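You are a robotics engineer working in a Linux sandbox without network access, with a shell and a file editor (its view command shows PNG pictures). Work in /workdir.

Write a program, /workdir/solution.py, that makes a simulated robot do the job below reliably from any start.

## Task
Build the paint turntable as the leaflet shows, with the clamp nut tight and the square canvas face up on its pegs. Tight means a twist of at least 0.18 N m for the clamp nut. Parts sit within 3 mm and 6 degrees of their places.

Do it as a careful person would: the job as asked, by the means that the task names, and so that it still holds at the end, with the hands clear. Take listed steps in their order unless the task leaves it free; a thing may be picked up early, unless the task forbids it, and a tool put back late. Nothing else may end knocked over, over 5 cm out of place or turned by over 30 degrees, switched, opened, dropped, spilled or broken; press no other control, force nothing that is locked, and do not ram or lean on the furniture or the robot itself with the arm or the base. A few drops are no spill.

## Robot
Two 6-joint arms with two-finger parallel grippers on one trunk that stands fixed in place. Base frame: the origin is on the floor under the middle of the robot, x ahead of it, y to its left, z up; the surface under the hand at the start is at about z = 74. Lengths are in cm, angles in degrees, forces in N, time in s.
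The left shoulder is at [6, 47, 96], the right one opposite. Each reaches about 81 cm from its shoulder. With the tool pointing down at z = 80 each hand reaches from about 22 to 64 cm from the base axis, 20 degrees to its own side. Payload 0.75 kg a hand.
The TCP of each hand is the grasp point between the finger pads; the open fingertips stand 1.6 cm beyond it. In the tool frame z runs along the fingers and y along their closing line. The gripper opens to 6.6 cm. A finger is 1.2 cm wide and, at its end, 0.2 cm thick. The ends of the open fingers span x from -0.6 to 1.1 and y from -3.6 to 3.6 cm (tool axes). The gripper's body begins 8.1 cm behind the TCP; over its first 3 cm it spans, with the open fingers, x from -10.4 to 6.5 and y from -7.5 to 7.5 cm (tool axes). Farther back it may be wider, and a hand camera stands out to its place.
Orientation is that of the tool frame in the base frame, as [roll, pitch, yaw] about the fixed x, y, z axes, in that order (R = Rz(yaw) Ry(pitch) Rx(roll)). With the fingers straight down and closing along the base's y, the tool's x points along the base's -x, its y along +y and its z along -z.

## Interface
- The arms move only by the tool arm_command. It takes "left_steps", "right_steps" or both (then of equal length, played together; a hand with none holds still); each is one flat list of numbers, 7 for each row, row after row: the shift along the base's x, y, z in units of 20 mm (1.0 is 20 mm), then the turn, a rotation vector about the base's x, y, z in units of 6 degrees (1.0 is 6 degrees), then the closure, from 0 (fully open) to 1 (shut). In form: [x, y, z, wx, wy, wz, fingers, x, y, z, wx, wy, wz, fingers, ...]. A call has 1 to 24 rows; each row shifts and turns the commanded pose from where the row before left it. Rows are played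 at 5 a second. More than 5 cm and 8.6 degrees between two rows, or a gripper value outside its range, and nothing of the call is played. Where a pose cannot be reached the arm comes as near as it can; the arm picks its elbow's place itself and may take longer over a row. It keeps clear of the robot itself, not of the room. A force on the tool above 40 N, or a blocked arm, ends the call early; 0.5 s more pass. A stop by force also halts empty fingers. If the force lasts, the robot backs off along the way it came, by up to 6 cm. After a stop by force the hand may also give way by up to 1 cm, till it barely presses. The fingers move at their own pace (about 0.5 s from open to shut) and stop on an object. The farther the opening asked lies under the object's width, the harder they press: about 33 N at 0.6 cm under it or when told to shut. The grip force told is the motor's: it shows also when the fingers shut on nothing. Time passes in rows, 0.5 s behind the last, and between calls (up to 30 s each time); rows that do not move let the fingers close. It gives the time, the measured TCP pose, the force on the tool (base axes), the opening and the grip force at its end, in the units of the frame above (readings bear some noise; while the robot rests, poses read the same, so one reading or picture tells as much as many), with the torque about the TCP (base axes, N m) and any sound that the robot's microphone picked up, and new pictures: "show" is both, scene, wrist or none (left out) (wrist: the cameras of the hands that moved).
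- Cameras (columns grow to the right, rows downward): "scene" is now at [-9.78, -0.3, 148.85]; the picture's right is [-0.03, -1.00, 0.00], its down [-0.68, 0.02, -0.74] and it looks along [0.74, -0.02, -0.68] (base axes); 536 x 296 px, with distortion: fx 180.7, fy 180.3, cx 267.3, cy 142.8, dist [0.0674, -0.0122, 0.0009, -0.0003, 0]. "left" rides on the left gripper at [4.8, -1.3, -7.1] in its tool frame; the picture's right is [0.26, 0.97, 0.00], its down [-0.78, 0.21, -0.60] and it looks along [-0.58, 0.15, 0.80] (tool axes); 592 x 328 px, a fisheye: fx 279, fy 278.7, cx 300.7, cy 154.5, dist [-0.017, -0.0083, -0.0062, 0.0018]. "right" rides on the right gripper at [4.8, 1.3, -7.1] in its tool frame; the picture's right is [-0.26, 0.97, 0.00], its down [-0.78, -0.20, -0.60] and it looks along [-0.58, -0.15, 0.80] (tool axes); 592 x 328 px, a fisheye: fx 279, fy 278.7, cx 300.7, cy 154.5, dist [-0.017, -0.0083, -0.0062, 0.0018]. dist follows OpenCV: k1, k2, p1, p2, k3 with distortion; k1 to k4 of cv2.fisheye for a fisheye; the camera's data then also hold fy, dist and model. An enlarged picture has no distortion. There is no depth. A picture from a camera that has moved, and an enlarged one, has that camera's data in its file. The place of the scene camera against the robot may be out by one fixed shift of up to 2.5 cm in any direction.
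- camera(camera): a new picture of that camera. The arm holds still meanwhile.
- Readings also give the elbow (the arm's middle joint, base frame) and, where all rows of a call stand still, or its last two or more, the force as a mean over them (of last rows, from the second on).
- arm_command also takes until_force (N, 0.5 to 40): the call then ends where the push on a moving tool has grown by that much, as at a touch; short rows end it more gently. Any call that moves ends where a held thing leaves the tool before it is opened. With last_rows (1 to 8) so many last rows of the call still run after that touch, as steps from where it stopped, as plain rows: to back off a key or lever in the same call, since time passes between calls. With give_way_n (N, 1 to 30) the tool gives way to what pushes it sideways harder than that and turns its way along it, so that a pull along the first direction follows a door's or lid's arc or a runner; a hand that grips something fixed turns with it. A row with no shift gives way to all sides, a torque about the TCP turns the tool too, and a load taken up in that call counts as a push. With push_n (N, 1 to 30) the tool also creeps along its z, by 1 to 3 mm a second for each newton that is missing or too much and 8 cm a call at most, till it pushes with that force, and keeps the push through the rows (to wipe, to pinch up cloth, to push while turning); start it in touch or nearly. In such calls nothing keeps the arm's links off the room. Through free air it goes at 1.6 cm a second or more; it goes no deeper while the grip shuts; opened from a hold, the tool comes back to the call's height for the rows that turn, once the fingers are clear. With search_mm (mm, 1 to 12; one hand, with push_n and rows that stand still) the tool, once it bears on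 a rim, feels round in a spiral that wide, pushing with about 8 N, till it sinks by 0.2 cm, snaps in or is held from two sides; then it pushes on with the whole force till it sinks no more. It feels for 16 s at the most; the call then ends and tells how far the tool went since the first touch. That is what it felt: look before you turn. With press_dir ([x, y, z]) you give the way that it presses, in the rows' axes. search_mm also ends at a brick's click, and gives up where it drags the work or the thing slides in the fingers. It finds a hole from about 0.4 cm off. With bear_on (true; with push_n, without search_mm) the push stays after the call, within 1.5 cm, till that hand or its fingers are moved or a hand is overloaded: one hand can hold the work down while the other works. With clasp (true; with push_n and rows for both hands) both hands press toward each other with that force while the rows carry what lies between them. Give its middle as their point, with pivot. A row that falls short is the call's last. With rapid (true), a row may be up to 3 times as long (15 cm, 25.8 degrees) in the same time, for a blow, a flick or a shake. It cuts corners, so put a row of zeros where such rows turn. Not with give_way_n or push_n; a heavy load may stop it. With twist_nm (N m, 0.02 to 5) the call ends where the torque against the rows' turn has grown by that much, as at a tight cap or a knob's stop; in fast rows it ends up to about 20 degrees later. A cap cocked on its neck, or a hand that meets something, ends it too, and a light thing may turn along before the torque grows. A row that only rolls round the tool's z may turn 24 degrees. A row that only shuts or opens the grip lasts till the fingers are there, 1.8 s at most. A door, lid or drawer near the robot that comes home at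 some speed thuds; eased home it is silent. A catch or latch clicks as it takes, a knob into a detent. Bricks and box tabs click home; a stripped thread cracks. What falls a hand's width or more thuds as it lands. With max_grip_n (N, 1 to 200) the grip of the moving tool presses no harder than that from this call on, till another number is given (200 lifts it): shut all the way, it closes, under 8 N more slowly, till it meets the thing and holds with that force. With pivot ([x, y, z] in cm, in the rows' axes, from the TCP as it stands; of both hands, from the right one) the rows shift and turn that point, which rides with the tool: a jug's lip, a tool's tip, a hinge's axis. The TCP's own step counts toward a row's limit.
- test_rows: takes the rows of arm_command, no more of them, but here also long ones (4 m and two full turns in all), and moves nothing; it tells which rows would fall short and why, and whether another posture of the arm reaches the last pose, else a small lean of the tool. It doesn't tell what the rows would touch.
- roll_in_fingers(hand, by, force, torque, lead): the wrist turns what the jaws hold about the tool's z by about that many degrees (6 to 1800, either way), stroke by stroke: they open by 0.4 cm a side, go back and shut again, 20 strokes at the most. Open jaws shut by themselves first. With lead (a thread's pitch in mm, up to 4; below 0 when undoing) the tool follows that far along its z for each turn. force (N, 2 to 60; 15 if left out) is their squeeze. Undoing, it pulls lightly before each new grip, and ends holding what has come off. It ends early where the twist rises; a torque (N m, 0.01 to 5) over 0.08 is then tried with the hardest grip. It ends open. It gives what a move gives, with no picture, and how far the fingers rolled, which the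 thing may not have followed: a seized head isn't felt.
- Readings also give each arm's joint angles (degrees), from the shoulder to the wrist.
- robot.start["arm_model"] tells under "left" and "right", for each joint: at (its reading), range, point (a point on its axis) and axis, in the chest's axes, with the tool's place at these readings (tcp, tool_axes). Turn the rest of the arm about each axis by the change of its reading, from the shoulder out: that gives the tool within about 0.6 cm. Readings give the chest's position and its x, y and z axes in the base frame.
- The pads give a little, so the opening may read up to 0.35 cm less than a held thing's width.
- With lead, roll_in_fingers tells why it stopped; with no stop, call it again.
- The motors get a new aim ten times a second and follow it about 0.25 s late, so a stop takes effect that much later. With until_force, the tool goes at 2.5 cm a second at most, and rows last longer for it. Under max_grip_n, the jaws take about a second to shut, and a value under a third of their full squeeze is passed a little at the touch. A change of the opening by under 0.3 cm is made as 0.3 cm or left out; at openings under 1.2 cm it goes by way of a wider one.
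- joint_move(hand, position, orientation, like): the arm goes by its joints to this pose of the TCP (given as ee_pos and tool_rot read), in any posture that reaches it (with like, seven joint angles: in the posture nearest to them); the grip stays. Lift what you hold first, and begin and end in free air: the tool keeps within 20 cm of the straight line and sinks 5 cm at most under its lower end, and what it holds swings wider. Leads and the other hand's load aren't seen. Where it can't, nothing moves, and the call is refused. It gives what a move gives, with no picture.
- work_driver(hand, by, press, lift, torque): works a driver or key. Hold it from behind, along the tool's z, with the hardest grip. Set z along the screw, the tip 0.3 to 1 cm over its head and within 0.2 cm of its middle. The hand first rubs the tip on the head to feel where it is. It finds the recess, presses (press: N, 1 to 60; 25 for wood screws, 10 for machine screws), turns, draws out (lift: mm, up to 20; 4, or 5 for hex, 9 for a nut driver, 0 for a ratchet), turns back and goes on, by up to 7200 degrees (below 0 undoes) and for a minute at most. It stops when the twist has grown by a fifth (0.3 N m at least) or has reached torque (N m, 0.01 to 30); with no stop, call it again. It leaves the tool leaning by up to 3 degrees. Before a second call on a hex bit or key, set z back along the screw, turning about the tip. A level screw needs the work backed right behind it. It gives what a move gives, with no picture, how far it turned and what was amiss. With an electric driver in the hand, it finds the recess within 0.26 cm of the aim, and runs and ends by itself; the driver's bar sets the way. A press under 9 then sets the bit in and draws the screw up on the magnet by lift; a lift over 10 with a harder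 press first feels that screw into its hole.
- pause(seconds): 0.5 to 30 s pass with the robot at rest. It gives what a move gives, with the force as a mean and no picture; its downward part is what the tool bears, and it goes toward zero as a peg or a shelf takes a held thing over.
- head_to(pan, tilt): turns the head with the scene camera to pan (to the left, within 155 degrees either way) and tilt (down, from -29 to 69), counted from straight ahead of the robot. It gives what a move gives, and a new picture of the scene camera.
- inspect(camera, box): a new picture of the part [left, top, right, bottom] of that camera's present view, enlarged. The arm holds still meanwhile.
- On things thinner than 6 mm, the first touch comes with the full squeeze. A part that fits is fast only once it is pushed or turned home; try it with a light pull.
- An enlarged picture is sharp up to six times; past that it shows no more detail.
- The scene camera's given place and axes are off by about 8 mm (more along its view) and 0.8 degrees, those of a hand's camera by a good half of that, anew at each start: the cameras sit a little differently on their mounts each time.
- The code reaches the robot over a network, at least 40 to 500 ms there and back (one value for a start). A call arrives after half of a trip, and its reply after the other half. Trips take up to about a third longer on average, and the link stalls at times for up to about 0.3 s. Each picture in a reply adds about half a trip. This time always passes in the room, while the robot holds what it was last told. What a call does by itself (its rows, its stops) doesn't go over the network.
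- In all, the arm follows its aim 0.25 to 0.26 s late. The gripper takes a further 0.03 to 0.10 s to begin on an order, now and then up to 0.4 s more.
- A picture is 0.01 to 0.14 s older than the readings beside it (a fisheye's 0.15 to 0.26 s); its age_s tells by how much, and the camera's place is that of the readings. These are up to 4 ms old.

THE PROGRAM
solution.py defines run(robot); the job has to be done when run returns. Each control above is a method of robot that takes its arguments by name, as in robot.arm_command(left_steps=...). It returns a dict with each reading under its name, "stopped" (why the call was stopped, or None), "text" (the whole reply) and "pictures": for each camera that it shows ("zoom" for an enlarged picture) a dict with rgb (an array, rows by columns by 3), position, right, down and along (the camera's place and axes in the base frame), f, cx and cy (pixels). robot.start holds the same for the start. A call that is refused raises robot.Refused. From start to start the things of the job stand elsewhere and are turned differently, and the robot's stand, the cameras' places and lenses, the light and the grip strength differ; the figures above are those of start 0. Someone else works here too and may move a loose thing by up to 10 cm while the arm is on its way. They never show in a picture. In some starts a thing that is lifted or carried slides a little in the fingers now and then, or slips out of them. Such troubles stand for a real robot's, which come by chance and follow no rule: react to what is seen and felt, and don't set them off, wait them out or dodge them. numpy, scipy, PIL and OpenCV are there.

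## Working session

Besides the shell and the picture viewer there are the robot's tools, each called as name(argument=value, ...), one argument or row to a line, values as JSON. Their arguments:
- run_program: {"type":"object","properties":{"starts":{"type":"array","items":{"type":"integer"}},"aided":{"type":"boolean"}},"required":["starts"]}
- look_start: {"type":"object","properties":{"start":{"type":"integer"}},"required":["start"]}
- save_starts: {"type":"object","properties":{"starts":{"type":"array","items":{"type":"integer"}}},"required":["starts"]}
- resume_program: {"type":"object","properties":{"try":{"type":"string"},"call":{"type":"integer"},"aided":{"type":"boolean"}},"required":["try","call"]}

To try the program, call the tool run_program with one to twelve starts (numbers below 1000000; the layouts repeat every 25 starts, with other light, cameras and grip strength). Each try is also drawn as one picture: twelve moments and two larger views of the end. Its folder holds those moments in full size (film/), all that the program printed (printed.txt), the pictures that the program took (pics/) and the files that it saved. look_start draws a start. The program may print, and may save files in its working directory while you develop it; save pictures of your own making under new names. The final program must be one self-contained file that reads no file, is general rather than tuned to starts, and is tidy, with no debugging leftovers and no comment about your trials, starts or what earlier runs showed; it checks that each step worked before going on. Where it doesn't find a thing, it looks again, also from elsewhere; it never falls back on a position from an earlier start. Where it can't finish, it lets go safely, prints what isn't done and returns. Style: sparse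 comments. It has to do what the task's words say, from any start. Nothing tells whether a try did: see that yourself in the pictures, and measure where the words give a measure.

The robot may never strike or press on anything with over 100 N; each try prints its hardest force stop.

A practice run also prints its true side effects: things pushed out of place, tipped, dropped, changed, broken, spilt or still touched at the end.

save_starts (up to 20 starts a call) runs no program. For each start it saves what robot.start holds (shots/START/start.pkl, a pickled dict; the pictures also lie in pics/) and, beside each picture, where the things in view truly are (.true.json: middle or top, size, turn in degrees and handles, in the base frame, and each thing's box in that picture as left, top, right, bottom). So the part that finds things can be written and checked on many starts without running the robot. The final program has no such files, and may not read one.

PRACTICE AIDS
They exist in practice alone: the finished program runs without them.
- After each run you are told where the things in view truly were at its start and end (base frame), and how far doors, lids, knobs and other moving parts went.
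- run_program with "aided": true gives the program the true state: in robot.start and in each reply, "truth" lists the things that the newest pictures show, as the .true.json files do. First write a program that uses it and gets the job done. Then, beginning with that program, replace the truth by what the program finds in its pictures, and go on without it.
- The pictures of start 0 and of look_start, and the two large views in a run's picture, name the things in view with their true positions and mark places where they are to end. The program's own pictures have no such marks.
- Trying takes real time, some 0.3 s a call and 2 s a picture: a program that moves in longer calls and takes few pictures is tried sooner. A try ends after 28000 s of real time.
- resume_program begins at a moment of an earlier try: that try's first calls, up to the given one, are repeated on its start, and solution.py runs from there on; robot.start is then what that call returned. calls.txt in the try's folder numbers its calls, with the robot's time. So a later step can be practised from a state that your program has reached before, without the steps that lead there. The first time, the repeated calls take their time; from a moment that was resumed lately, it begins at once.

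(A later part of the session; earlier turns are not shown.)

```bash
cd /workdir; cat src/c_models.py src/d_wfind.py
```

```text
# ---------------------------------------------------------------- the kit's parts and the gripper

PLATE, POST, BOSS, HUB_SEAT, SPINDLE, SLOT = 1.2, 4.0, 1.8, 2.8, 4.6, 12.8


def post_model():
    cheeks = [Hull([np.r_[(u, SLOT + side * v)[::way], z] for u in (9.8, 12.2)
                    for v, z in ((0.59, PLATE), (0.59, POST), (0.385, POST), (0.18, POST - 0.2), (0.18, PLATE))], True)
              for side in (-1, 1) for way in (-1, 1)]
    return Solid([Block((12.21, 12.21, PLATE), (13.39, 13.39, POST))] + cheeks, step=0.25)


def finger_corners(gap, side):
    blade = [(-0.306, 0, 1.7), (0.7, 0, 1.7), (-0.289, 0.181, 1.7), (0.683, 0.181, 1.7),
             (-2.342, 0.567, -4), (1.3, 0.567, -4), (1.825, 2.694, -4), (-1.5, 2.694, -4)]
    root = [(x, u, z) for x, z in ((1.5, -3.5), (2.1, -4.0), (2.2, -8), (-3.3, -8), (-2.3, -3.8)) for u in (0.5, 2.9)]
    return [(np.array(piece) + [0, gap / 2 - 0.01, 0]) * [1, side, 1] for piece in (blade, root)]


class Fingers(Solid):
    """Both fingers in the tool's frame; only the blades' clean edges count as outline."""

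    def __init__(self, gap):
        super().__init__([Hull(finger_corners(gap, side)[0]) for side in (-1, 1)], step=0.07)

    def edges(self, eye):
        found = super().edges(eye)
        return found[(found[:, 2] > -1.8) | ((found[:, 0] < 0) & (found[:, 2] > -3.9))]


PLATE_MODEL = Solid([Block((-14.47, -14.47, 0.3), (14.47, 14.47, PLATE - 0.03))], step=0.25)
SPINDLE_MODEL = Solid([Round(PLATE, 1.66, 2.2), Round(1.66, BOSS, 2.2, 2.06), Round(BOSS, 4.4, 0.6), Round(4.4, SPINDLE, 0.6, 0.46)], step=0.12)
POST_MODEL = post_model()
BASE = Group([(PLATE_MODEL, pose()), (SPINDLE_MODEL, pose())] + [(POST_MODEL, spin(k * np.pi / 2)) for k in range(4)])


FINE_STEP = 0.09
ARM_HALF, ARM_HEIGHT, PEG_HOLE, PIN, SHOULDER = 8.8, 1.2, 6.4, 1.05, 3.28
FLANGE, SQUARE, STUD = 2.5, 3.65, 5.3
WALL_HALF, WALL_HEIGHT, CANVAS_HALF, CANVAS_HEIGHT = 11.95, 11.0, 7.6, 1.66


def square(half, z):
    return loop([(half, half, z), (half, -half, z), (-half, -half, z), (-half, half, z)], FINE_STEP)


def ring_model(height, radius, bevel, bore, chamfer):
    rims = [circle(EZ * z, r, 0.05) for z, r in ((chamfer, bore), (height - chamfer, bore), (height, bore + chamfer))]
    body = Round(0, height - bevel, radius, radius, bore, chamfer)
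    return Solid([body, Round(height - bevel, height, radius, radius - bevel, bore + chamfer)], rims, 0.07)


def arm_model(z0, z1):
    ends = [Block((side * 1.24, -1.2, 0), (side * ARM_HALF, 1.2, ARM_HEIGHT - 0.02)) for side in (-1, 1)]
    holes = [circle([x, 0, z], 0.416, FINE_STEP) for x in (-PEG_HOLE, PEG_HOLE) for z in (0, ARM_HEIGHT - 0.02)]
    return Solid(ends + [Block((-1.24, -1.2, z0), (1.24, 1.2, z1))], holes + [square(0.63, z0), square(0.63, z1)], 0.2)


BEARING_MODEL = ring_model(1.0, 1.6, 0.07, 0.635, 0.105)
WASHER_MODEL = ring_model(0.49, 1.4, 0.05, 0.43, 0.06)
NUT_MODEL = Solid([Round(0, 1.28, 1.53, 1.53, 0.42, 0.01)], [circle(EZ * z, 0.42, 0.04) for z in (0, 1.28)], 0.07)
HUB_MODEL = Solid([Round(0, 1.95, 1.5), Round(1.95, FLANGE, 2.4), Round(SQUARE, 5.13, 0.375), Round(5.13, STUD, 0.375, 0.26)],
                  step=FINE_STEP)
SQUARE_MODEL = Solid([Hull([(x * half, y * half, z) for half, z in ((0.6, FLANGE), (0.6, 3.53), (0.49, SQUARE))
                            for x in (-1, 1) for y in (-1, 1)], True)], step=0.05)
PEG_MODEL = Solid([Round(0, PIN, 0.38), Round(PIN, SHOULDER, 1.16), Round(SHOULDER, 3.76, 0.4), Round(3.76, 4.3, 0.4, 0.15)],
                  step=FINE_STEP)
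YELLOW_MODEL, BLUE_MODEL = arm_model(0, 0.575), arm_model(0.605, ARM_HEIGHT - 0.02)
WALL_MODEL = Solid([Block((-WALL_HALF, -0.15, 0), (WALL_HALF, 0.15, WALL_HEIGHT))], step=0.3)
CANVAS_MODEL = Solid([Block((-CANVAS_HALF, -CANVAS_HALF, 0), (CANVAS_HALF, CANVAS_HALF, CANVAS_HEIGHT))],
                     [square(5.2, 0)[::3]], 0.3)
BOARD_MODEL = Solid([Block((-17, -44, TABLE - BOARD), (17, 44, 0))], step=0.6)
LEAFLET_MODEL = Solid([Hull([(x, y, z) for x, z in ((0, 0), (14.4, 26.3), (14.4, 0)) for y in (-21.5, 21.5)])], step=0.7)
PLATFORM_MODEL = Solid([Block((-25, -61, 70), (17.8, 61, 83.4))])
TABLE_MODEL = Solid([Block((18, -150, 0), (150, 150, TABLE))])
SIDE_WALL_MODEL = Solid([Block((-150, -150, -50), (150, -59, 150))])
HOLDER_MODEL = Solid([Round(0, 1.2, 1.25)])
RACKED_WALLS = [pose([0, -17.9 - 4.5 * k, 0]) for k in range(4)]
RACKED_CANVAS = pose([0, -38.43, CANVAS_HALF], turn(-EX * np.pi / 2))
STATION = Group([(BASE, pose()), (BOARD_MODEL, pose()), (CANVAS_MODEL, RACKED_CANVAS)] + [(WALL_MODEL, T) for T in RACKED_WALLS])
COARSE_STATION = Group([(Solid(PLATE_MODEL.pieces, step=0.6), pose()), (BOARD_MODEL, pose()), (Solid(SPINDLE_MODEL.pieces, step=0.4), pose())]
                       + [(Solid([Block((9.8, 12.2, PLATE), (13.4, 13.4, POST)), Block((12.2, 9.8, PLATE), (13.4, 12.2, POST))], step=0.6),
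                           spin(k * np.pi / 2)) for k in range(4)]
                       + [(Solid(WALL_MODEL.pieces, step=1.5), T) for T in RACKED_WALLS])


def ramp(value, zero, one):
    return np.clip((value - zero) / (one - zero), 0, 1)


# Colours go by log ratios: red to green, blue to green, and brightness to that of the wood.
COLOURS = {
    "yellow": lambda r, b, light: ramp(b, -0.42, -0.6) * ramp(r, -0.03, 0.05) * ramp(r, 0.55, 0.4),
    "blue": lambda r, b, light: ramp(r, -0.1, -0.22) * ramp(b, 0.14, 0.26),
    "red": lambda r, b, light: ramp(r, 0.3, 0.48) * ramp(b, -0.36, -0.2) * ramp(b, 0.3, 0.15),
    "dark": lambda r, b, light: ramp(r - b + 0.25 * (light + 0.6).clip(-1, 0), 0.34, 0.18) * ramp(r, -0.16, -0.07) * ramp(light, -0.15, -0.45),
    "metal": lambda r, b, light: ramp(r - b, 0.27, 0.13) * ramp(r, -0.15, -0.07) * (0.5 + 0.5 * ramp(light, -0.7, -0.3)),
}


FINGERTIP = np.array([0.2, 0, 1.7])
PAD = np.array([(x, 0, z) for z in np.linspace(0.3, 1.7, 15) for x in np.linspace(0.36 * z - 0.91, 0.88 - 0.105 * z, 9)])


def grasp(lean, low, high, floor, along=0.0):
    """A tool pose in a part's frame: the pads bear between the heights low and high, the tips stay above floor."""
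    R = tool_axes(0, lean * DEG)
    pad = PAD @ R.T
    z = max(floor - pad[:, 2].min(), (low + high) / 2 - pad[:, 2].mean())
    bearing = pad[np.abs(z + pad[:, 2] - (low + high) / 2) < (high - low) / 2]
    return pose([along - bearing[:, 0].mean(), 0, z], R)


class Kind:
    """A sort of part. Its origin is the middle of its underside as built in.

    It looks the same after 1/`fold` of a turn (0: after any), lies still at the tilts `rests`,
    and is held across `width` by any of `grasps`.
    """

    def __init__(self, name, solid, width, grasps, colour=None, fold=0, rests=(0,), count=1):
        self.name, self.solid, self.width, self.grasps = name, solid, width, grasps
        self.colour, self.fold, self.count = colour, fold, count
        self.middle = (solid.bounds.lo + solid.bounds.hi) / 2
        self.radius = solid.bounds.hi[0]
        self.long = self.radius > 5
        self.lever = (3, 3, 3) if colour else (0.7 * self.radius, 0.7 * self.radius, self.radius)
        self.cloud = solid.cloud(0.8)
        self.feet = np.outer([-1, 1], EX) * self.radius * (width < 1)
        self.turns = [spin(a) for a in np.linspace(0, 2 * np.pi, fold or 24, endpoint=False)]
        headings = np.arange(0, 180, 5) if self.long else np.arange(0, 360, 20)
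        self.rests = [turn(EZ * a * DEG) @ turn(EX * tilt * DEG) for tilt in rests for a in (headings if tilt or self.long else [0])]

    def nearest(self, goal, T):
        """Of the poses that look like goal, the one closest to T."""
        if not self.fold:
            return pose(goal[:3, 3], swing(T[:3, 2], goal[:3, 2]) @ T[:3, :3])
        return min((goal @ S for S in self.turns), key=lambda G: np.linalg.norm(offset(G, T)[3:]))


LEANS = range(-30, 51, 8)
ARM_GRASPS = [grasp(lean, 0, ARM_HEIGHT, 0.18, along) for lean in LEANS for along in (-4.5, -2.9, 2.9, 4.5)]
EDGE_GRASPS = [pose(CANVAS_HEIGHT / 2 * EZ, turn(EX * side * np.pi / 2)) @ grasp(lean, 5.6, 7.2, 0, along)
               for lean in range(-40, 41, 10) for along in (-2, 0, 2) for side in (-1, 1)]
BEARING = Kind("thrust bearing", BEARING_MODEL, 3.2, [grasp(lean, 0, 1.0, 0.18) for lean in LEANS], "yellow")
HUB = Kind("hub", HUB_MODEL, 4.8, [grasp(lean, 1.95, FLANGE, 0.5) for lean in range(-62, 71, 8)], "metal", rests=(0, 65.3, 127))
YELLOW = Kind("yellow arm", YELLOW_MODEL, 2.4, ARM_GRASPS, "yellow", 2)
BLUE = Kind("blue arm", BLUE_MODEL, 2.4, ARM_GRASPS, "blue", 2)
WASHER = Kind("washer", WASHER_MODEL, 2.8, [grasp(lean, 0, 0.5, 0.06) for lean in LEANS], "dark")
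NUT = Kind("clamp nut", NUT_MODEL, 3.2, [grasp(lean, 0, 1.3, 0.25) for lean in LEANS], "red")
PEG = Kind("peg", PEG_MODEL, 2.32, [grasp(lean, 1.4, SHOULDER, 1.4) for lean in range(-46, 100, 8)], "dark", rests=(0, 90), count=4)
CANVAS = Kind("canvas", CANVAS_MODEL, CANVAS_HEIGHT, EDGE_GRASPS, fold=4)
WALL = Kind("wall", WALL_MODEL, 0.3, [grasp(lean, 9.4, 10.8, 0, along) for lean in range(-32, 41, 8) for along in (-3, 0)],
            fold=2, count=4)
LOOSE = (BEARING, HUB, YELLOW, BLUE, WASHER, NUT, PEG)
SLANTING_GRASPS = {kind: [grasp(lean, 0, height, 0.05) for lean in range(54, 90, 3)]
                   for kind, height in ((BEARING, 1.0), (WASHER, 0.5), (NUT, 1.3))}


class Thing:
    """A part at a pose. A `stray` one hangs at its seat without being home."""

    def __init__(self, kind, T, score=1.0, stray=False):
        self.kind, self.T, self.score, self.stray = kind, T, score, stray

    @property
    def middle(self):
        return apply(self.T, self.kind.middle)


class Seat:
    """Where a part belongs, on the turntable or on the base.

    So far above the seat the part may first touch (`entry`), has to be in line (`catch`), is known to be in (`safe`),
    and is best let go (`rest`). Where the height alone does not tell that it is in, its feet have to be `within` so much.
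    """

    def __init__(self, kind, T, entry, catch, safe, rest=0.0, turning=True, within=(1.0, 1.0)):
        self.kind, self.T, self.turning, self.within = kind, T, turning, within
        self.entry, self.catch, self.safe, self.rest = entry, catch, safe, rest


BEARING_SEAT = Seat(BEARING, pose(EZ * BOSS), 2.8, 2.8, 2.68, 2.3, False)
HUB_PLACE = Seat(HUB, pose(EZ * HUB_SEAT), 1.8, 1.8, 1.0, turning=False)
YELLOW_SEATS = [Seat(YELLOW, pose(EZ * FLANGE) @ spin(k * np.pi / 2), 2.8, 1.15, 0.7) for k in range(2)]
BLUE_SEAT = Seat(BLUE, pose(EZ * FLANGE) @ spin(np.pi / 2), 2.2, 0.58, 0.3)
WASHER_SEAT = Seat(WASHER, pose(EZ * (FLANGE + ARM_HEIGHT)), 1.6, 1.6, 1.1)
NUT_SEAT = Seat(NUT, pose(EZ * (FLANGE + ARM_HEIGHT + 0.5)), 1.1, 1.1, 1.0, 0.6)
PEG_SEATS = [Seat(PEG, spin(k * np.pi / 2) @ pose([PEG_HOLE, 0, FLANGE + ARM_HEIGHT - PIN]), PIN, PIN, 0.88, 0.25) for k in range(4)]
# ---------------------------------------------------------------- finding loose parts

class Ground:
    """The table, the board on it and the base's plate."""

    def __init__(self, board):
        self.board = self.base = board

    def height(self, points):
        on_board = (np.abs(apply(inv(self.board), points)[..., :2]) < BOARD_MODEL.bounds.hi[:2]).all(-1)
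        on_plate = (np.abs(apply(inv(self.base), points)[..., :2]) < PLATE_MODEL.bounds.hi[:2]).all(-1)
        return np.where(on_plate, BOARD + PLATE, np.where(on_board, BOARD, TABLE))

    def dropped(self, kind, T):
        points = apply(T, kind.cloud)
        return shifted(T, EZ * (self.height(points) - points[:, 2]).max())

    def slopes(self, place):
        """The tilts that a step in the ground may give a thing lying near it."""
        ways = circle(0 * EZ, 1.0, 0.2)[:, :3]
        downhill = -(self.height(place + 2.4 * ways) - BOARD) @ ways
        if np.linalg.norm(downhill) < 0.1:
            return [np.eye(3)]
        return [turn(np.cross(EZ, unit(downhill)) * a * DEG) for a in (0, 18, 36)]

    def landed(self, T, ray):
        """A level part moved along a line of sight to the nearest ground that can carry its middle."""
        ways = [ray / ray[2] * (z - T[2, 3]) for z in (TABLE, BOARD, BOARD + PLATE)]
        ways = [way for way in ways if abs(way[2]) < 1.5
                and np.isclose(self.height(T[:3, 3] + way + lattice(0.5, 0.5, 0.5, 0)), T[2, 3] + way[2]).any()]
        way = min(ways or [0 * ray], key=np.linalg.norm)
        return shifted(T, way * (1 - 0.08 / max(abs(way[2]), 0.08)))


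def bluest_square(view):
    """Roughly where the base stands: its plate is bluer than the wood round it."""
    x, y = np.meshgrid(np.arange(15, 95, 0.5), np.arange(-50, 45, 0.5), indexing="ij")
    top = view.sample(view.rgb, view.pixels(np.stack([x, y, np.full_like(x, BOARD + PLATE)], -1))).astype(np.float32) + 8
    blue = np.log(top[..., 2] / top[..., 0]).clip(-0.3, 0.2)
    best = (2 * cv2.blur(blue, (58, 58)) - 1.5 * cv2.blur(blue, (72, 72))).argmax()
    return pose([x.flat[best], y.flat[best], BOARD])


class Plan:
    """A picture laid flat on the level of the loose parts."""

    def __init__(self, view, centre, halves, ground, screen, step=0.12):
        self.view, self.ground, self.screen, self.step, self.level = view, ground, screen, step, BOARD + 1.3
        self.origin = np.r_[np.asarray(centre)[:2] - halves, self.level]
        x, y = np.meshgrid(*[np.arange(0, 2 * h, step) for h in halves], indexing="ij")
        points = self.origin + np.stack([x, y, 0 * x], -1)
        uv = view.pixels(points)
        self.known = view.usable(uv) & ((points - view.T[:3, 3]) @ view.T[:3, 2] > 1)
        self.known[self.known] = ~screen.hides(points[self.known], view.T[:3, 3])
        logs = np.log(cv2.GaussianBlur(view.rgb.astype(np.float32), (0, 0), 0.7) + 6)
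        wood = (np.abs(logs[..., 0] - logs[..., 2] - 0.42) < 0.25) & (view.blind == 0)
        bright = np.median(logs[..., 1][wood]) if wood.mean() > 0.03 else np.median(logs[..., 1]) + 0.5
        r, g, b = np.moveaxis(view.sample(logs, uv), -1, 0)
        self.colour = r - g, b - g, g - bright

    def cells(self, points):
        eye = self.view.T[:3, 3]
        return ((eye + (points - eye) * (self.level - eye[2]) / (points[:, 2:] - eye[2])) - self.origin)[:, :2] / self.step

    def at(self, cell, z):
        eye = self.view.T[:3, 3]
        return eye + (self.origin + np.r_[cell, 0] * self.step - eye) * (z - eye[2]) / (self.level - eye[2])

    def match(self, share, kind, T, scope):
        """Shifts a part's silhouette to where its colour fills it and is missing round it."""
        outlines = [self.cells(apply(T, piece.corners)) for piece in kind.solid.pieces]
        lo = np.floor(np.vstack(outlines).min(0)).astype(int) - 5
        size = np.ceil(np.vstack(outlines).max(0)).astype(int) + 5 - lo
        inside = np.zeros(size, np.uint8)
        for outline in outlines:
            cv2.fillConvexPoly(inside, cv2.convexHull(np.rint((outline - lo)[:, ::-1] * 8).astype(np.int32)), 1, shift=3)
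        rim = cv2.dilate(inside, cv2.getStructuringElement(cv2.MORPH_ELLIPSE, (9, 9))) - inside
        n = int(scope / self.step)
        patch = cv2.warpAffine(share, np.float32([[1, 0, n - lo[1]], [0, 1, n - lo[0]]]), tuple(int(k) for k in size[::-1] + 2 * n),
                               flags=cv2.INTER_NEAREST, borderValue=0.3)
        score = cv2.matchTemplate(patch, (inside / inside.sum() - rim / rim.sum()).astype(np.float32), cv2.TM_CCORR)
        middle = apply(T, kind.middle)
        cell = self.cells(middle[None])[0] + np.unravel_index(score.argmax(), score.shape) - n
        return score.max(), shifted(T, self.at(cell, middle[2]) - middle)

    def stand(self, kind, cell, R):
        """The pose of a part that rests on the ground and has its middle in line with a cell."""
        T = pose(self.at(cell, self.level) - R @ kind.middle, R)
        for _ in range(2):
            T = pose(self.at(cell, apply(self.ground.dropped(kind, T), kind.middle)[2]) - R @ kind.middle, R)
        return T

    def share(self, kind):
        return np.where(self.known, COLOURS[kind.colour](*self.colour), 0.3).astype(np.float32)

    def track(self, thing, scope):
        """Finds a part near its known pose by its outline, whatever lies behind it."""
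        kind, slack = thing.kind, int(self.view.f[0] / 150) + 1
        starts = search(self.view, kind.solid, [thing.T], lattice(0.1, scope, scope, 0), slack, 2, self.screen)
        fit = max((self.fit(kind, T) for T in starts + [thing.T]), key=lambda f: f.score)
        cells = self.cells(apply(fit.T, kind.middle + 0.75 * (kind.cloud - kind.middle)))
        return Thing(kind, fit.T, fit.score * self.view.sample(self.share(kind), cells[None, :, ::-1]).mean() * min(2 * fit.seen, 1))

    def find(self, kind, most=8):
        share = self.share(kind)
        width = (3.5 if kind.long else 0.55 * kind.radius) / self.step
        blob = cv2.GaussianBlur(share * self.known, (0, 0), width) - 0.7 * cv2.GaussianBlur(share * self.known, (0, 0), 2.5 * width)
        peaks = np.argwhere((blob == cv2.dilate(blob, np.ones((15, 15)))) & (blob > (0.03 if kind.long else 0.12)))
        found = []
        for cell in sorted(peaks, key=lambda cell: -blob[tuple(cell)])[:most]:
            slopes = [np.eye(3)] if kind.long else self.ground.slopes(self.at(cell, self.level))
            tried = [self.match(share, kind, self.stand(kind, cell, S @ R), 4 if kind.long else 1.2)
                     for R in kind.rests for S in slopes]
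            best = sorted(tried, key=lambda item: -item[0])[:2 if kind.long else 6]
            if kind.long and len(self.ground.slopes(best[0][1][:3, 3])) > 1:
                best += [(best[0][0], best[0][1] @ pose(R=turn(EX * roll * DEG))) for roll in (-25, 25)]
            fits = [self.refine(share, kind, T) for score, T in best + tried[:1] if score > max(0.22, best[0][0] - 0.25)]
            found += sorted(fits, key=lambda thing: -thing.score)[:1]
        return [thing for thing in found if thing.score > 0.18]

    def fit(self, kind, T):
        scale = self.view.f[0] / np.linalg.norm(T[:3, 3] - self.view.T[:3, 3])
        reach = int(np.clip(0.35 * scale, 3, 12))
        fit = Fit([self.view], kind.solid, T, [0.5, 0.5, 0.2, 0.1, 0.1, 0.2], (reach, 3), screen=self.screen)
        if fit.T[2, 2] > 0.995:
            fit.T = self.ground.landed(fit.T, fit.T[:3, 3] - self.view.T[:3, 3])
        return fit

    def refine(self, share, kind, T):
        fit = self.fit(kind, self.stand(kind, self.cells(apply(T, kind.middle)[None])[0], T[:3, :3]))
        odd = min(angle_between(fit.T[:3, 2], R[:, 2]) for R in kind.rests) > 12 * DEG
        likely = 1.0 if fit.T[2, 2] > 0.98 else 0.8 if odd and not kind.long else 0.9
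        return Thing(kind, fit.T, likely * fit.score * self.match(share, kind, fit.T, 0)[0])


def sort_out(found, wanted):
    """The best of the findings that neither overlap nor exceed the kit's count."""
    kept = []
    for thing in sorted(found, key=lambda thing: -thing.score):
        free = all(a.kind.solid.distance(apply(inv(a.T), b.middle[None]))[0] > 0.8
                   for other in kept for a, b in ((thing, other), (other, thing)))
        if free and sum(other.kind is thing.kind for other in kept) < wanted(thing.kind):
            kept.append(thing)
    return kept
```

```bash
cd /workdir; for k in 2 6 10 13 17 18; do echo == $k; wc runs/070_start$k/log.txt; tail -2 runs/070_start$k/printed.txt; done; ls runs/070_start13 | grep -v dbg_ | grep -v view_; grep -n -v "check_base\|check_rotor" runs/070_start13/log.txt | cut -c1-190 | head -120
```

```text
== 2
  651  8279 50362 runs/070_start2/log.txt
The turntable is built.
calls 1690 clock 2678.0 real 3794 cpu 278 mem 787
== 6
  664  8659 53805 runs/070_start6/log.txt
The turntable is built.
calls 1721 clock 2647.9 real 4219 cpu 268 mem 900
== 10
  445  5838 34744 runs/070_start10/log.txt
The turntable is built.
calls 971 clock 1591.8 real 2775 cpu 204 mem 728
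== 13
  411  5410 32186 runs/070_start13/log.txt
Not done: the pegs are not all in; the canvas is not on its pegs; the far wall is not in; the right wall is no
calls 871 clock 1531.0 real 2366 cpu 225 mem 645
== 17
  293  3658 22133 runs/070_start17/log.txt
Not done: the washer is not fitted; the clamp nut is not tight; the pegs are not all in; the canvas is not on 
calls 637 clock 1198.1 real 1679 cpu 184 mem 564
== 18
  504  6275 38566 runs/070_start18/log.txt
The turntable is built.
calls 1115 clock 1910.1 real 2905 cpu 241 mem 777
calls.txt
film
film.png
log.txt
pics
printed.txt
solution.py
state_s0.pkl
state_s1.pkl
state_s2.pkl
state_s3.pkl
state_s4.pkl
state_s5.pkl
state_s6.pkl
state_s7.pkl
state_s8.pkl
1:   survey wash[49.7 15.3 75.2]0.82 thru[43.2 14.7 75.5]0.79 clam[47.9 38.8 75.6]0.71 peg[35.2 14.9 77. ]0.71 peg[51.1 30.8 77. ]0.67 peg[42.3 40.7 76.1]0.67 peg[59.9 39.4 77. ]0.65 hub[44.
2:## checkpoint s0 call 54 clock 102.5
3:route 3.3491856114810377 20
4:leg thrust bearing left [-0.2   0.    2.01] lean 18 False 0.0 [40.92  1.27 76.1 ]
5:   spot 57 thrust bearing True 0.81[43.05 14.6  75.47] tilt 0[([42.4, 14.9, 75.4], 85.0, 0)] 0.3s
6:   spot 57 washer True 0.87[49.74 15.12 75.08] tilt 1[([48.9, 15.6, 75.1], 87.0, 0)] 0.2s
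7:   spot 57 peg True 0.56[34.89 14.66 76.97] tilt 0[([34.3, 15.0, 77.0], 53.0, 0)] 0.3s
8:   spot 59 thrust bearing True 0.78[43.04 14.58 75.45] tilt 0[([42.4, 14.9, 75.4], 85.0, 0)] 0.3s
9:   pick 65 True gap 3.04 score 0.60 crooked False [-0.04  0.03 -0.07  0.07 -0.35 -0.06] 25.0s
10:leg thrust bearing right [-0.36  0.    2.02] lean 26 True 0.0 [51.35 -4.36 76.7 ]
11:   spot 76 thrust bearing True 0.64[40.98  1.38 76.61] tilt 1[([40.2, 1.6, 76.6], 106.0, 0)] 0.5s
12:   spot 78 thrust bearing True 0.54[40.66  1.59 76.68] tilt 1[([40.2, 1.6, 76.6], 106.0, 0)] 0.4s
13:   pick 85 True gap 3.04 score 0.55 crooked False [-0.08  0.05 -0.06 -0.3  -0.19  0.09] 21.6s
15: * 88  thrust bearing [-0.11 -0.11  4.3  -0.87  0.07 -0.  ] 0.57 gap 3.04 [51.3  -4.44 81.56] [([50.7, -4.1, 81.5], 59.0, 1)]
17: * 94  thrust bearing [-0.01 -0.06  3.2  -0.85  0.21 -0.  ] 0.56 gap 3.04 [51.39 -4.42 80.38] [([50.8, -4.1, 80.3], 59.0, 1)]
19: * 103  thrust bearing [-0.   -0.02  2.52  0.55 -1.26  0.  ] 0.59 gap 3.04 [51.41 -4.4  79.8 ] [([50.8, -4.0, 79.7], 59.0, 1)]
21:   sight_part 110 thrust bearing h 2.50 score 0.67[([50.8, -4.0, 79.7], 58.0, 1)] 2.4s
23:   sight_part 113 thrust bearing h 2.48 score 0.64[([50.8, -4.0, 79.7], 58.0, 1)] 3.0s
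24:   press 0.03 66.1s
26:   sight_part 138 thrust bearing h -0.00 score 0.47[([50.8, -4.0, 77.2], 58.0, 0)] 3.0s
27:## checkpoint s1 call 138 clock 237.3
28:leg hub left [-0.54  0.    3.04] lean 42 True 0.0 [51.33 -4.43 77.69]
29:   spot 142 hub True 0.61[43.98 32.34 77.63] tilt 0[([43.5, 32.9, 77.5], 174.0, 0)] 1.0s
30:   spot 142 clamp nut False 0.71[47.88 38.76 75.62] tilt 1[([46.8, 39.1, 75.5], -37.0, 0)] 0.1s
31:   spot 142 peg True 0.81[50.64 30.22 77.07] tilt 1[([50.0, 31.1, 77.0], 105.0, 0)] 0.7s
32:   spot 142 peg False 0.67[42.3  40.72 76.07] tilt 1[([41.1, 40.9, 76.1], -93.0, 0)] 0.1s
33:   spot 142 blue arm True 0.47[50.03 25.38 75.57] tilt 1[([49.5, 26.0, 75.5], -3.0, 0)] 0.8s
34:   spot 145 hub True 0.67[44.57 32.96 77.63] tilt 1[([43.5, 32.9, 77.5], 174.0, 0)] 1.8s
35:   pick 150 True gap 4.64 score 0.73 crooked False [ 0.1  -0.05 -0.18 -0.04  0.42 -0.01] 32.3s
37: * 154  hub [-0.47  0.2   3.52  0.05  0.26  0.  ] 0.73 gap 4.64 [51.19 -4.35 83.99] [([50.4, -3.9, 83.8], 68.0, 0)]
39: * 158  hub [ 0.08 -0.15  2.16 -0.41 -0.24 -0.01] 0.74 gap 4.64 [51.65 -4.6  82.77] [([50.9, -4.1, 82.5], 68.0, 0)]
41: * 175  hub [-0.04 -0.    1.5  -3.21 -1.58 -0.02] 0.72 gap 4.64 [51.49 -4.38 82.04] [([50.7, -3.9, 81.8], 68.0, 3)]
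43: * 179  hub [ 0.01 -0.03  2.31 -1.53 -0.04 -0.01] 0.73 gap 4.64 [51.59 -4.44 82.87] [([50.8, -4.0, 82.7], 68.0, 1)]
45: * 196  hub [-0.02  0.07  0.59 -2.01 -0.86 -0.02] 0.75 gap 4.64 [51.6  -4.41 81.08] [([50.8, -3.9, 80.9], 67.0, 2)]
47:   sight_part 203 hub h 0.04 score 0.68[([50.8, -4.0, 80.3], 66.0, 0)] 2.6s
50:## checkpoint s2 call 205 clock 341.6
51:route inf 2
52:snatch yellow arm [inf inf inf inf inf inf inf inf inf inf inf inf inf inf inf inf inf inf inf inf inf inf inf inf inf inf inf inf inf inf inf inf inf inf inf inf inf inf inf inf inf inf 
53:snatch yellow arm [inf inf inf inf inf inf inf inf inf inf inf inf inf inf inf inf inf inf inf inf inf inf inf inf inf inf inf inf inf inf inf inf inf inf inf inf inf inf inf inf inf inf 
54:snatch yellow arm [inf inf inf inf inf inf inf inf inf inf inf inf inf inf inf inf inf inf inf inf inf inf inf inf inf inf inf inf inf inf inf inf inf inf inf inf inf inf inf inf inf inf 
55:snatch yellow arm [inf inf inf inf inf inf inf inf inf inf inf inf inf inf inf inf inf inf inf inf inf inf inf inf inf inf inf inf inf inf inf inf inf inf inf inf inf inf inf inf inf inf 
56:   spot 207 yellow arm True 0.65[69.09 26.22 75.63] tilt 22[([68.1, 26.6, 75.4], -96.0, 24)] 0.7s
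57:rake 4.96974702653669 [[-0.84 -0.05  0.54 72.47]
58: [-0.05  1.    0.03 33.15]
59: [-0.54  0.   -0.84 76.01]
60: [ 0.    0.    0.    1.  ]]
61:   survey wash[49.7 15.3 75.2]0.82 yell[67.8 26.2 75.5]0.77 peg[35.2 14.9 77. ]0.72 clam[47.9 38.8 75.6]0.70 peg[51.1 30.8 77. ]0.68 peg[42.3 40.7 76.1]0.68 peg[59.9 39.4 77. ]0.66 blue[5
62:route 5.547801194249844 9
63:leg yellow arm left [5.1 0.  1.8] lean 30 True 0.0 [51.57 -4.47 80.41]
64:   spot 221 yellow arm False 0.77[67.8  26.17 75.46] tilt 1[([66.8, 26.7, 75.5], -72.0, 0)] 0.3s
65:   spot 221 yellow arm False 0.77[67.8  26.17 75.46] tilt 1[([66.8, 26.7, 75.5], -72.0, 0)] 0.4s
66:Setback: the yellow arm is not where it was
67:witness 0.76 2342 [-0.02  0.02 -0.    0.01  0.01 -0.  ]
70:   survey wash[49.7 15.3 75.2]0.82 peg[35.2 14.9 77. ]0.72 clam[47.9 38.8 75.6]0.70 peg[42.3 40.7 76.1]0.68 peg[51.1 30.8 77. ]0.68 peg[59.9 39.4 77. ]0.66 blue[50.5 25.7 75.5]0.55 yell[6
71:route inf 2
72:snatch yellow arm [inf inf inf inf inf inf inf inf inf inf inf inf inf inf inf inf inf inf inf inf inf inf inf inf inf inf inf inf inf inf inf inf inf inf inf inf inf inf inf inf inf inf 
73:snatch yellow arm [inf inf inf inf inf inf inf inf inf inf inf inf inf inf inf inf inf inf inf inf inf inf inf inf inf inf inf inf inf inf inf inf inf inf inf inf inf inf inf inf inf inf 
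74:snatch yellow arm [inf inf inf inf inf inf inf inf inf inf inf inf inf inf inf inf inf inf inf inf inf inf inf inf inf inf inf inf inf inf inf inf inf inf inf inf inf inf inf inf inf inf 
75:snatch yellow arm [inf inf inf inf inf inf inf inf inf inf inf inf inf inf inf inf inf inf inf inf inf inf inf inf inf inf inf inf inf inf inf inf inf inf inf inf inf inf inf inf inf inf 
76:   spot 237 yellow arm True 0.30[67.97 26.34 75.57] tilt 1[([66.8, 26.7, 75.5], -72.0, 0)] 0.8s
77:route 5.1701850506466 9
78:leg yellow arm left [5.1 0.  1.8] lean 30 True 0.0 [51.34 -4.43 80.29]
79:   spot 239 yellow arm False 0.30[67.97 26.34 75.57] tilt 1[([66.8, 26.7, 75.5], -72.0, 0)] 0.4s
80:   spot 239 yellow arm False 0.30[67.97 26.34 75.57] tilt 1[([66.8, 26.7, 75.5], -72.0, 0)] 0.5s
81:Setback: the yellow arm is not where it was
82:witness 0.77 2302 [-0.   -0.01 -0.    0.    0.01  0.02]
85:   survey wash[49.7 15.3 75.2]0.82 peg[35.2 14.9 77. ]0.71 clam[47.9 38.8 75.6]0.70 peg[51.1 30.8 77. ]0.68 peg[42.3 40.7 76.1]0.67 peg[59.9 39.4 77. ]0.65 blue[50.5 25.7 75.5]0.56 yell[6
86:route 5.059151818117984 9
87:leg yellow arm left [-5.07  0.    1.91] lean 42 True 0.0 [51.36 -4.44 80.26]
88:   spot 255 yellow arm True 0.28[68.45 23.5  75.57] tilt 1[] 0.7s
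89:   spot 257 yellow arm True 0.37[68.59 23.26 75.57] tilt 1[] 0.4s
90:   pick 267 True gap 2.32 score 0.52 crooked False [ 0.6  -0.05  0.57  1.67  8.81 -0.62] 43.0s
93: * 271  yellow arm [-1.25  0.05  5.12 -3.31 -6.   -0.6 ] 0.51 gap 2.32 [50.39 -4.37 86.11] []
96: * 280  yellow arm [ 0.24 -0.05  2.78 -1.06 -1.36 -0.11] 0.48 gap 2.32 [51.91 -4.45 83.77] []
99: * 313  yellow arm [-0.07  0.01  1.42  3.69  6.23 -5.39] 0.66 gap 2.36 [51.69 -4.49 82.41] []
102: * 317  yellow arm [ 0.52 -0.22  1.45  0.09  0.01 -0.86] 0.84 gap 2.36 [52.2  -4.65 82.51] []
105: * 326  yellow arm [ 0.48 -0.22  1.18 -4.49 -6.46 -2.22] 0.55 gap 2.36 [52.08 -4.58 82.24] []
108: * 329  yellow arm [-0.5   0.11  0.07  4.64 13.13  0.1 ] 0.77 gap 2.36 [51.35 -4.37 81.08] []
111: * 331  yellow arm [-0.47  0.09  0.29  4.42 11.67  0.26] 0.73 gap 2.36 [51.38 -4.38 81.28] []
114:   sight_part 336 yellow arm h 2.88 score 0.26[] 3.1s
115:Setback: the yellow arm did not stay in its place
116:witness 0.75 2364 [ 0.   -0.01 -0.    0.01  0.   -0.  ]
119:   survey wash[49.7 15.3 75.2]0.82 peg[35.2 14.9 77. ]0.72 clam[47.9 38.8 75.6]0.70 peg[42.3 40.7 76.1]0.68 peg[51.1 30.8 77. ]0.67 peg[59.9 39.4 77. ]0.65 blue[50.5 25.7 75.5]0.55 yell[
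122:   sight_part 353 yellow arm h 0.73 score 0.14[] 2.8s
123:route inf 2
124:snatch yellow arm [inf inf inf inf inf inf inf inf inf inf inf inf inf inf inf inf inf inf inf inf inf inf inf inf inf inf inf inf inf inf inf inf inf inf inf inf inf inf inf inf inf inf
125:snatch yellow arm [inf inf inf inf inf inf inf inf inf inf inf inf inf inf inf inf inf inf inf inf inf inf inf inf inf inf inf inf inf inf inf inf inf inf inf inf inf inf inf inf inf inf
126:snatch yellow arm [inf inf inf inf inf inf inf inf inf inf inf inf inf inf inf inf inf inf inf inf inf inf inf inf inf inf inf inf inf inf inf inf inf inf inf inf inf inf inf inf inf inf
127:snatch yellow arm [inf inf inf inf inf inf inf inf inf inf inf inf inf inf inf inf inf inf inf inf inf inf inf inf inf inf inf inf inf inf inf inf inf inf inf inf inf inf inf inf inf inf
128:   spot 356 yellow arm True 0.74[45.24 -6.5  76.7 ] tilt 1[([44.7, -6.2, 76.7], -34.0, 0)] 1.0s
129:rake 1.1648760389398496 [[-0.8   0.58  0.15 40.98]
130: [ 0.6   0.78  0.21 -0.02]
131: [-0.    0.26 -0.97 78.22]
132: [ 0.    0.    0.    1.  ]]
133:   survey wash[49.7 15.3 75.2]0.82 peg[35.2 14.9 77. ]0.71 clam[47.9 38.8 75.6]0.71 peg[42.3 40.7 76.1]0.67 peg[51.1 30.8 77. ]0.66 peg[59.9 39.4 77. ]0.65 yell[45.4 -7.6 76.7]0.60 blue[
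134:leg yellow arm right [-3.08  0.    2.01] lean 18 True 0.0 [51.67 -4.42 80.43]
135:   spot 367 yellow arm True 0.85[44.61 -7.57 76.77] tilt 0[([44.0, -7.1, 76.7], -15.0, 0)] 0.4s
136:   spot 369 yellow arm True 0.90[44.63 -7.57 76.77] tilt 2[([44.0, -7.1, 76.7], -15.0, 0)] 0.5s
137:   pick 374 True gap 2.32 score 0.81 crooked False [-0.03  0.04  0.18 -1.93 -0.69  0.51] 18.7s
140: * 377  yellow arm [ 0.19 -0.21  4.81  0.37  1.31  0.39] 0.74 gap 2.32 [51.53 -4.57 85.64] [([51.0, -4.2, 85.6], 66.0, 1)]
143: * 395  yellow arm [-0.14 -0.09  1.57  0.3  -1.7  -0.15] 0.69 gap 2.32 [51.19 -4.44 82.4 ] [([50.7, -4.1, 82.3], 66.0, 1)]
146: * 409  yellow arm [ 0.04  0.04  0.18 -0.66 -0.27  0.73] 0.68 gap 2.32 [51.36 -4.26 81.04] [([50.8, -4.0, 81.0], 65.0, 1)]
149:   sight_part 413 yellow arm h -0.02 score 0.79[([50.9, -4.0, 80.8], 65.0, 0)] 2.0s
150:## checkpoint s3 call 413 clock 700.8
151:leg blue arm left [-5.07  0.    1.91] lean 42 True 0.0 [51.32 -4.32 80.28]
152:   spot 416 blue arm True 0.65[50.39 25.65 75.57] tilt 2[([49.5, 26.0, 75.5], -3.0, 0)] 0.4s
153:   spot 416 washer True 0.85[49.86 15.13 75.06] tilt 0[([48.9, 15.6, 75.1], 87.0, 0)] 0.2s
154:   spot 416 peg True 0.59[51.47 30.96 76.97] tilt 0[([50.0, 31.1, 77.0], 105.0, 0)] 0.4s
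155:   spot 418 blue arm True 0.34[50.47 25.62 75.57] tilt 1[([49.5, 26.0, 75.5], -3.0, 0)] 0.4s
156:   pick 425 True gap 2.32 score 0.78 crooked False [ 0.07  0.06 -0.18 -1.21 -0.85  0.61] 23.8s
159: * 428  blue arm [-0.45 -0.08  3.87 -0.83  0.9  -1.39] 0.69 gap 2.32 [51.29 -4.49 84.88] [([50.4, -4.0, 84.7], -26.0, 0)]
162: * 441  blue arm [-0.14  0.14  0.71  0.21 -0.47 -0.53] 0.71 gap 2.32 [51.62 -4.29 81.72] [([50.9, -4.0, 80.8], 65.0, 0), ([50.7, -3.9, 81.5], -25.0, 1)]
165: * 454  blue arm [-0.14 -0.    0.08 -0.96 -0.3  -0.83] 0.73 gap 2.32 [51.75 -4.49 81.07] [([50.8, -4.0, 80.8], 66.0, 0), ([50.8, -4.0, 80.8], -25.0, 1)]
168:   sight_part 458 blue arm h 0.00 score 0.81[([50.8, -4.0, 80.8], 66.0, 0), ([50.8, -4.0, 80.8], -25.0, 0)] 2.1s
169:## checkpoint s4 call 458 clock 769.4
170:route 5.9368778691002095 23
171:leg washer left [-0.62  0.    1.79] lean 43 True 0.0 [51.73 -4.46 81.6 ]
172:   spot 462 washer True 0.78[49.58 15.12 75.23] tilt 0[([48.9, 15.6, 75.1], 87.0, 0)] 0.6s
173:   spot 464 washer True 0.79[49.63 14.8  75.23] tilt 1[([48.9, 15.6, 75.1], 87.0, 0)] 0.3s
174:   pick 474 True gap 2.43 score 0.60 crooked False [ 0.42 -0.02 -0.3   2.65 -0.46 -1.24] 40.0s
```

```bash
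cd /workdir; cat dev.py | head -120; cat tools/mont.py; ls runs/070_start13 | grep -E "dbg_(207|221|237|239|255|257|267|271|280|313)"
```

```text
import glob, pickle, sys, json, os
_ns=globals()
for _f in sorted(glob.glob('/workdir/src/*.py')): exec(compile(open(_f).read(),_f,'exec'),_ns)
from tools.mont import mont
np.set_printoptions(precision=2,suppress=True,linewidth=200)
def draw(view,body,T,scale=1,screen=None,im=None,col=(0,255,0),gamma=0.7):
    if im is None:
        im=(255*(view.rgb[...,::-1]/255.)**gamma).astype(np.uint8); im=cv2.resize(np.ascontiguousarray(im),None,fx=scale,fy=scale,interpolation=cv2.INTER_CUBIC)
    if body is None: return im
    t=Trace(view,body,T,3,screen)
    if len(t.uv):
        m=t.misses(T,1.0)[1]
        for u,k in zip(t.uv,m):
            cv2.circle(im,tuple(int(v) for v in ((u+0.5)*scale-0.5)*16),12,col if k>0.3 else (0,0,255),-1,cv2.LINE_AA,4)
    return im
def loadpic(path):
    p=json.load(open(path[:-4]+'.json')); p['rgb']=np.ascontiguousarray(cv2.imread(path)[...,::-1]); return p
def readpose(r,h): return pose(r[h+'_ee_pos'],Rotation.from_euler('xyz',r[h+'_tool_rot'],degrees=True).as_matrix())
from scipy.spatial import cKDTree
def tune(make,x0,obs,sig,rounds=4,reaches=(6,3),sx=0.3,prior=None):
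    """joint fit of model parameters x and the poses; obs=[[views],T,*extra]; make(x,*extra)->body"""
    x=np.array(x0,float); x0=x.copy(); sig=np.asarray(sig,float)
    for it in range(rounds):
        A=np.diag(np.ones(len(x))/np.asarray(sx)**2); g=-A@(x-x0); sc=[]; memo={}
        def mk(k,ex):
            if (k,tuple(ex)) not in memo:
                xx=x.copy()
                if k>=0: xx[k]+=1e-4
                memo[k,tuple(ex)]=make(xx,*ex)
            return memo[k,tuple(ex)]
        def raw(b,eye): return np.vstack([p.edges(eye,b.step) for p in b.pieces]+b.marks)
        for o in obs:
            ex=o[2:] 
            for v in o[0]:
                if hasattr(v,'ex'): v.body=mk(-1,v.ex)
            F=Fit(o[0],mk(-1,getattr(o[0][0],'ex',ex)),o[1],sig,reaches[-1:] if it else reaches,prior=prior); o[1]=F.T; sc.append(F.score)
            Js=[];Ms=[];Ws=[]
            for v in o[0]:
                ex=getattr(v,'ex',ex)
                t=Trace(v,mk(-1,ex),F.T,reaches[0])
                if not len(t.uv): continue
                miss,match=t.misses(F.T,max(0.9,reaches[0]*0.5*0.6**it)); J=t.slopes(F.T); eye=apply(inv(F.T),v.T[:3,3])
                e0=raw(mk(-1,ex),eye); K=[]; i0=cKDTree(e0[:,:3]).query(t.local)[1]
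                for k in range(len(x)):
                    e1=raw(mk(k,ex),eye)
                    dd,i1=cKDTree(e1*[1,1,1,.01,.01,.01]).query(e0[i0]*[1,1,1,.01,.01,.01])
                    d=((v.pixels(apply(F.T,e1[i1,:3]))-t.uv)*t.normal).sum(1)*1e4
                    K.append(np.where(dd<2e-3,d,0))
                Js.append(np.c_[J,np.array(K).T]); Ms.append(miss); Ws.append(match)
            if not Js: continue
            J=np.vstack(Js); m=np.hstack(Ms); w=np.hstack(Ws)
            H=J.T@(J*w[:,None]); b=J.T@(w*m); H[:6,:6]+=np.diag(1/sig**2); b[:6]-=0 if prior is None else offset(F.T,prior)/sig**2
            S=H[6:,:6]@np.linalg.inv(H[:6,:6]); A+=H[6:,6:]-S@H[:6,6:]; g+=b[6:]-S@b[:6]
        x=x+np.linalg.solve(A,g)
    print('x',np.round(x,3).tolist(),'\nsd',np.round(np.sqrt(np.diag(np.linalg.inv(A))),3).tolist(),'\nscore',np.mean(sc))
    return x

import time
class Spy:
    """counts calls; keeps the latest truth"""
    def __init__(self,robot,n=0): self._r=robot; self.n=n; self.start=robot.start; self.Refused=robot.Refused; self.clock=robot.start.get('clock',0); self.truth=robot.start.get('truth',[]); self.log=[]
    def __getattr__(self,k):
        f=getattr(self._r,k)
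        def g(**kw):
            r=f(**kw); self.n+=1; self.clock=r.get('clock',self.clock); self.truth=r.get('truth',self.truth)
            if 'left_ee_pos' in r or 'right_ee_pos' in r: self.log.append((k,kw,{a:b for a,b in r.items() if a not in('pictures','truth')}))
            if r.get('stopped'): print('   STOP',self.n,r['stopped'])
            if 'sound' in r and r['sound']: print('   SOUND',self.n,r['sound'])
            return r
        return g
def _named(): return {k:v for k,v in _ns.items() if k.isupper() and isinstance(v,(Kind,Solid,Group,Seat))}
class _P(pickle.Pickler):
    def persistent_id(s,o):
        if isinstance(o,Spy): return 'ROBOT'
        if isinstance(o,(Kind,Solid,Group,Seat)): return next((k for k,v in _named().items() if v is o),None)
class _U(pickle.Unpickler):
    def persistent_load(s,k): return s.spy if k=='ROBOT' else _ns[k]
def save(b,tag):
    b.last_view=b.last_wide=None
    _P(open(f'state_{tag}.pkl','wb')).dump((b.robot.n,b))
    print('## checkpoint',tag,'call',b.robot.n,'clock',b.robot.clock)
def restore(robot,path,cls=None):
    u=_U(open(path,'rb')); u.spy=Spy(robot); u.spy.n,b=u.load()
    if b.robot is None:
        b.robot=u.spy
        for h in b.hands: h.robot=u.spy
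        b.things=[Thing(WALL, b.base @ T) for T in RACKED_WALLS] + [Thing(CANVAS, b.base @ RACKED_CANVAS)]
    if not hasattr(b,'anchor'): b.anchor=b.ground.board
    for v in [b.wide]+[h.lens for h in b.hands]: v.screen=None
    if cls:
        fresh=cls(u.spy) if 'left' in robot.start.get('pictures',{}) and 0 else None
        b.__class__=cls
    return b
def show(x): return np.round(np.asarray(x)*[1,1,1,57.3,57.3,57.3],2)
def watch(cls,name,fmt):
    f=getattr(cls,name)
    def g(self,*a,**k):
        t=time.time(); r=f(self,*a,**k); print('  ',name,fmt(self,a,r),'%.1fs'%(time.time()-t)); return r
    setattr(cls,name,g)

def truth_of(b,name):
    return [(t['centre'],t['yaw'],t['tilt']) for t in b.robot.truth if name in t['name']]
def keep(view,tag,*bodies,scale=1):
    im=draw(view,None,None,scale)
    for s,T in bodies: draw(getattr(view,'whole',view),s,T,scale,im=im)
    cv2.imwrite(f'dbg_{tag}.jpg',im)
def keep(view,tag,*bodies,scale=1):
    w=copy.copy(getattr(view,'whole',view)); w.maps={}; w.whole=None; w.screen=getattr(w,'screen',None)
    im=draw(view,None,None,scale)
    for s,T in bodies: draw(w,s,T,scale,im=im)
    cv2.imwrite(f'dbg_{tag}.jpg',im); w.tone=None; w.body=None; w.screen=None
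    pickle.dump((w.__dict__,[T for s,T in bodies]),open(f'view_{tag}.pkl','wb'))
def loadview(path):
    d,Ts=pickle.load(open(path,'rb')); v=View.__new__(View); v.__dict__.update(d)
    v.tone=cv2.GaussianBlur(np.float32(255)*(v.rgb.astype(np.float32)/255)**np.float32(0.7),(0,0),0.8); v.whole=v; v.screen=None
    return v,Ts
class _Fake:
    start={}; Refused=Exception
def offline(path,cls=None): return restore(_Fake(),path,cls)
import sys, cv2, numpy as np
def mont(files, out, cols=2, scale=1.0):
    ims=[cv2.imread(f) if isinstance(f,str) else f for f in files]
    ims=[cv2.resize(i,None,fx=scale,fy=scale,interpolation=cv2.INTER_CUBIC if scale>1 else cv2.INTER_AREA) for i in ims]
    for i,f in zip(ims,files):
        if isinstance(f,str): cv2.putText(i,f.split('/')[-1][:-4],(3,12),0,0.4,(0,255,255),1)
    h=max(i.shape[0] for i in ims); w=max(i.shape[1] for i in ims)
    rows=(len(ims)+cols-1)//cols
    M=np.zeros((rows*h,cols*w,3),np.uint8)
    for k,i in enumerate(ims):
        M[k//cols*h:k//cols*h+i.shape[0],k%cols*w:k%cols*w+i.shape[1]]=i
    cv2.imwrite(out,M)
if __name__=='__main__':
    mont(sys.argv[4:],sys.argv[1],int(sys.argv[2]),float(sys.argv[3]))
dbg_207_spot.jpg
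dbg_221_spot.jpg
dbg_237_spot.jpg
dbg_239_spot.jpg
dbg_255_spot.jpg
dbg_257_spot.jpg
dbg_267_held.jpg
dbg_271_.jpg
dbg_280_.jpg
dbg_313_.jpg
```

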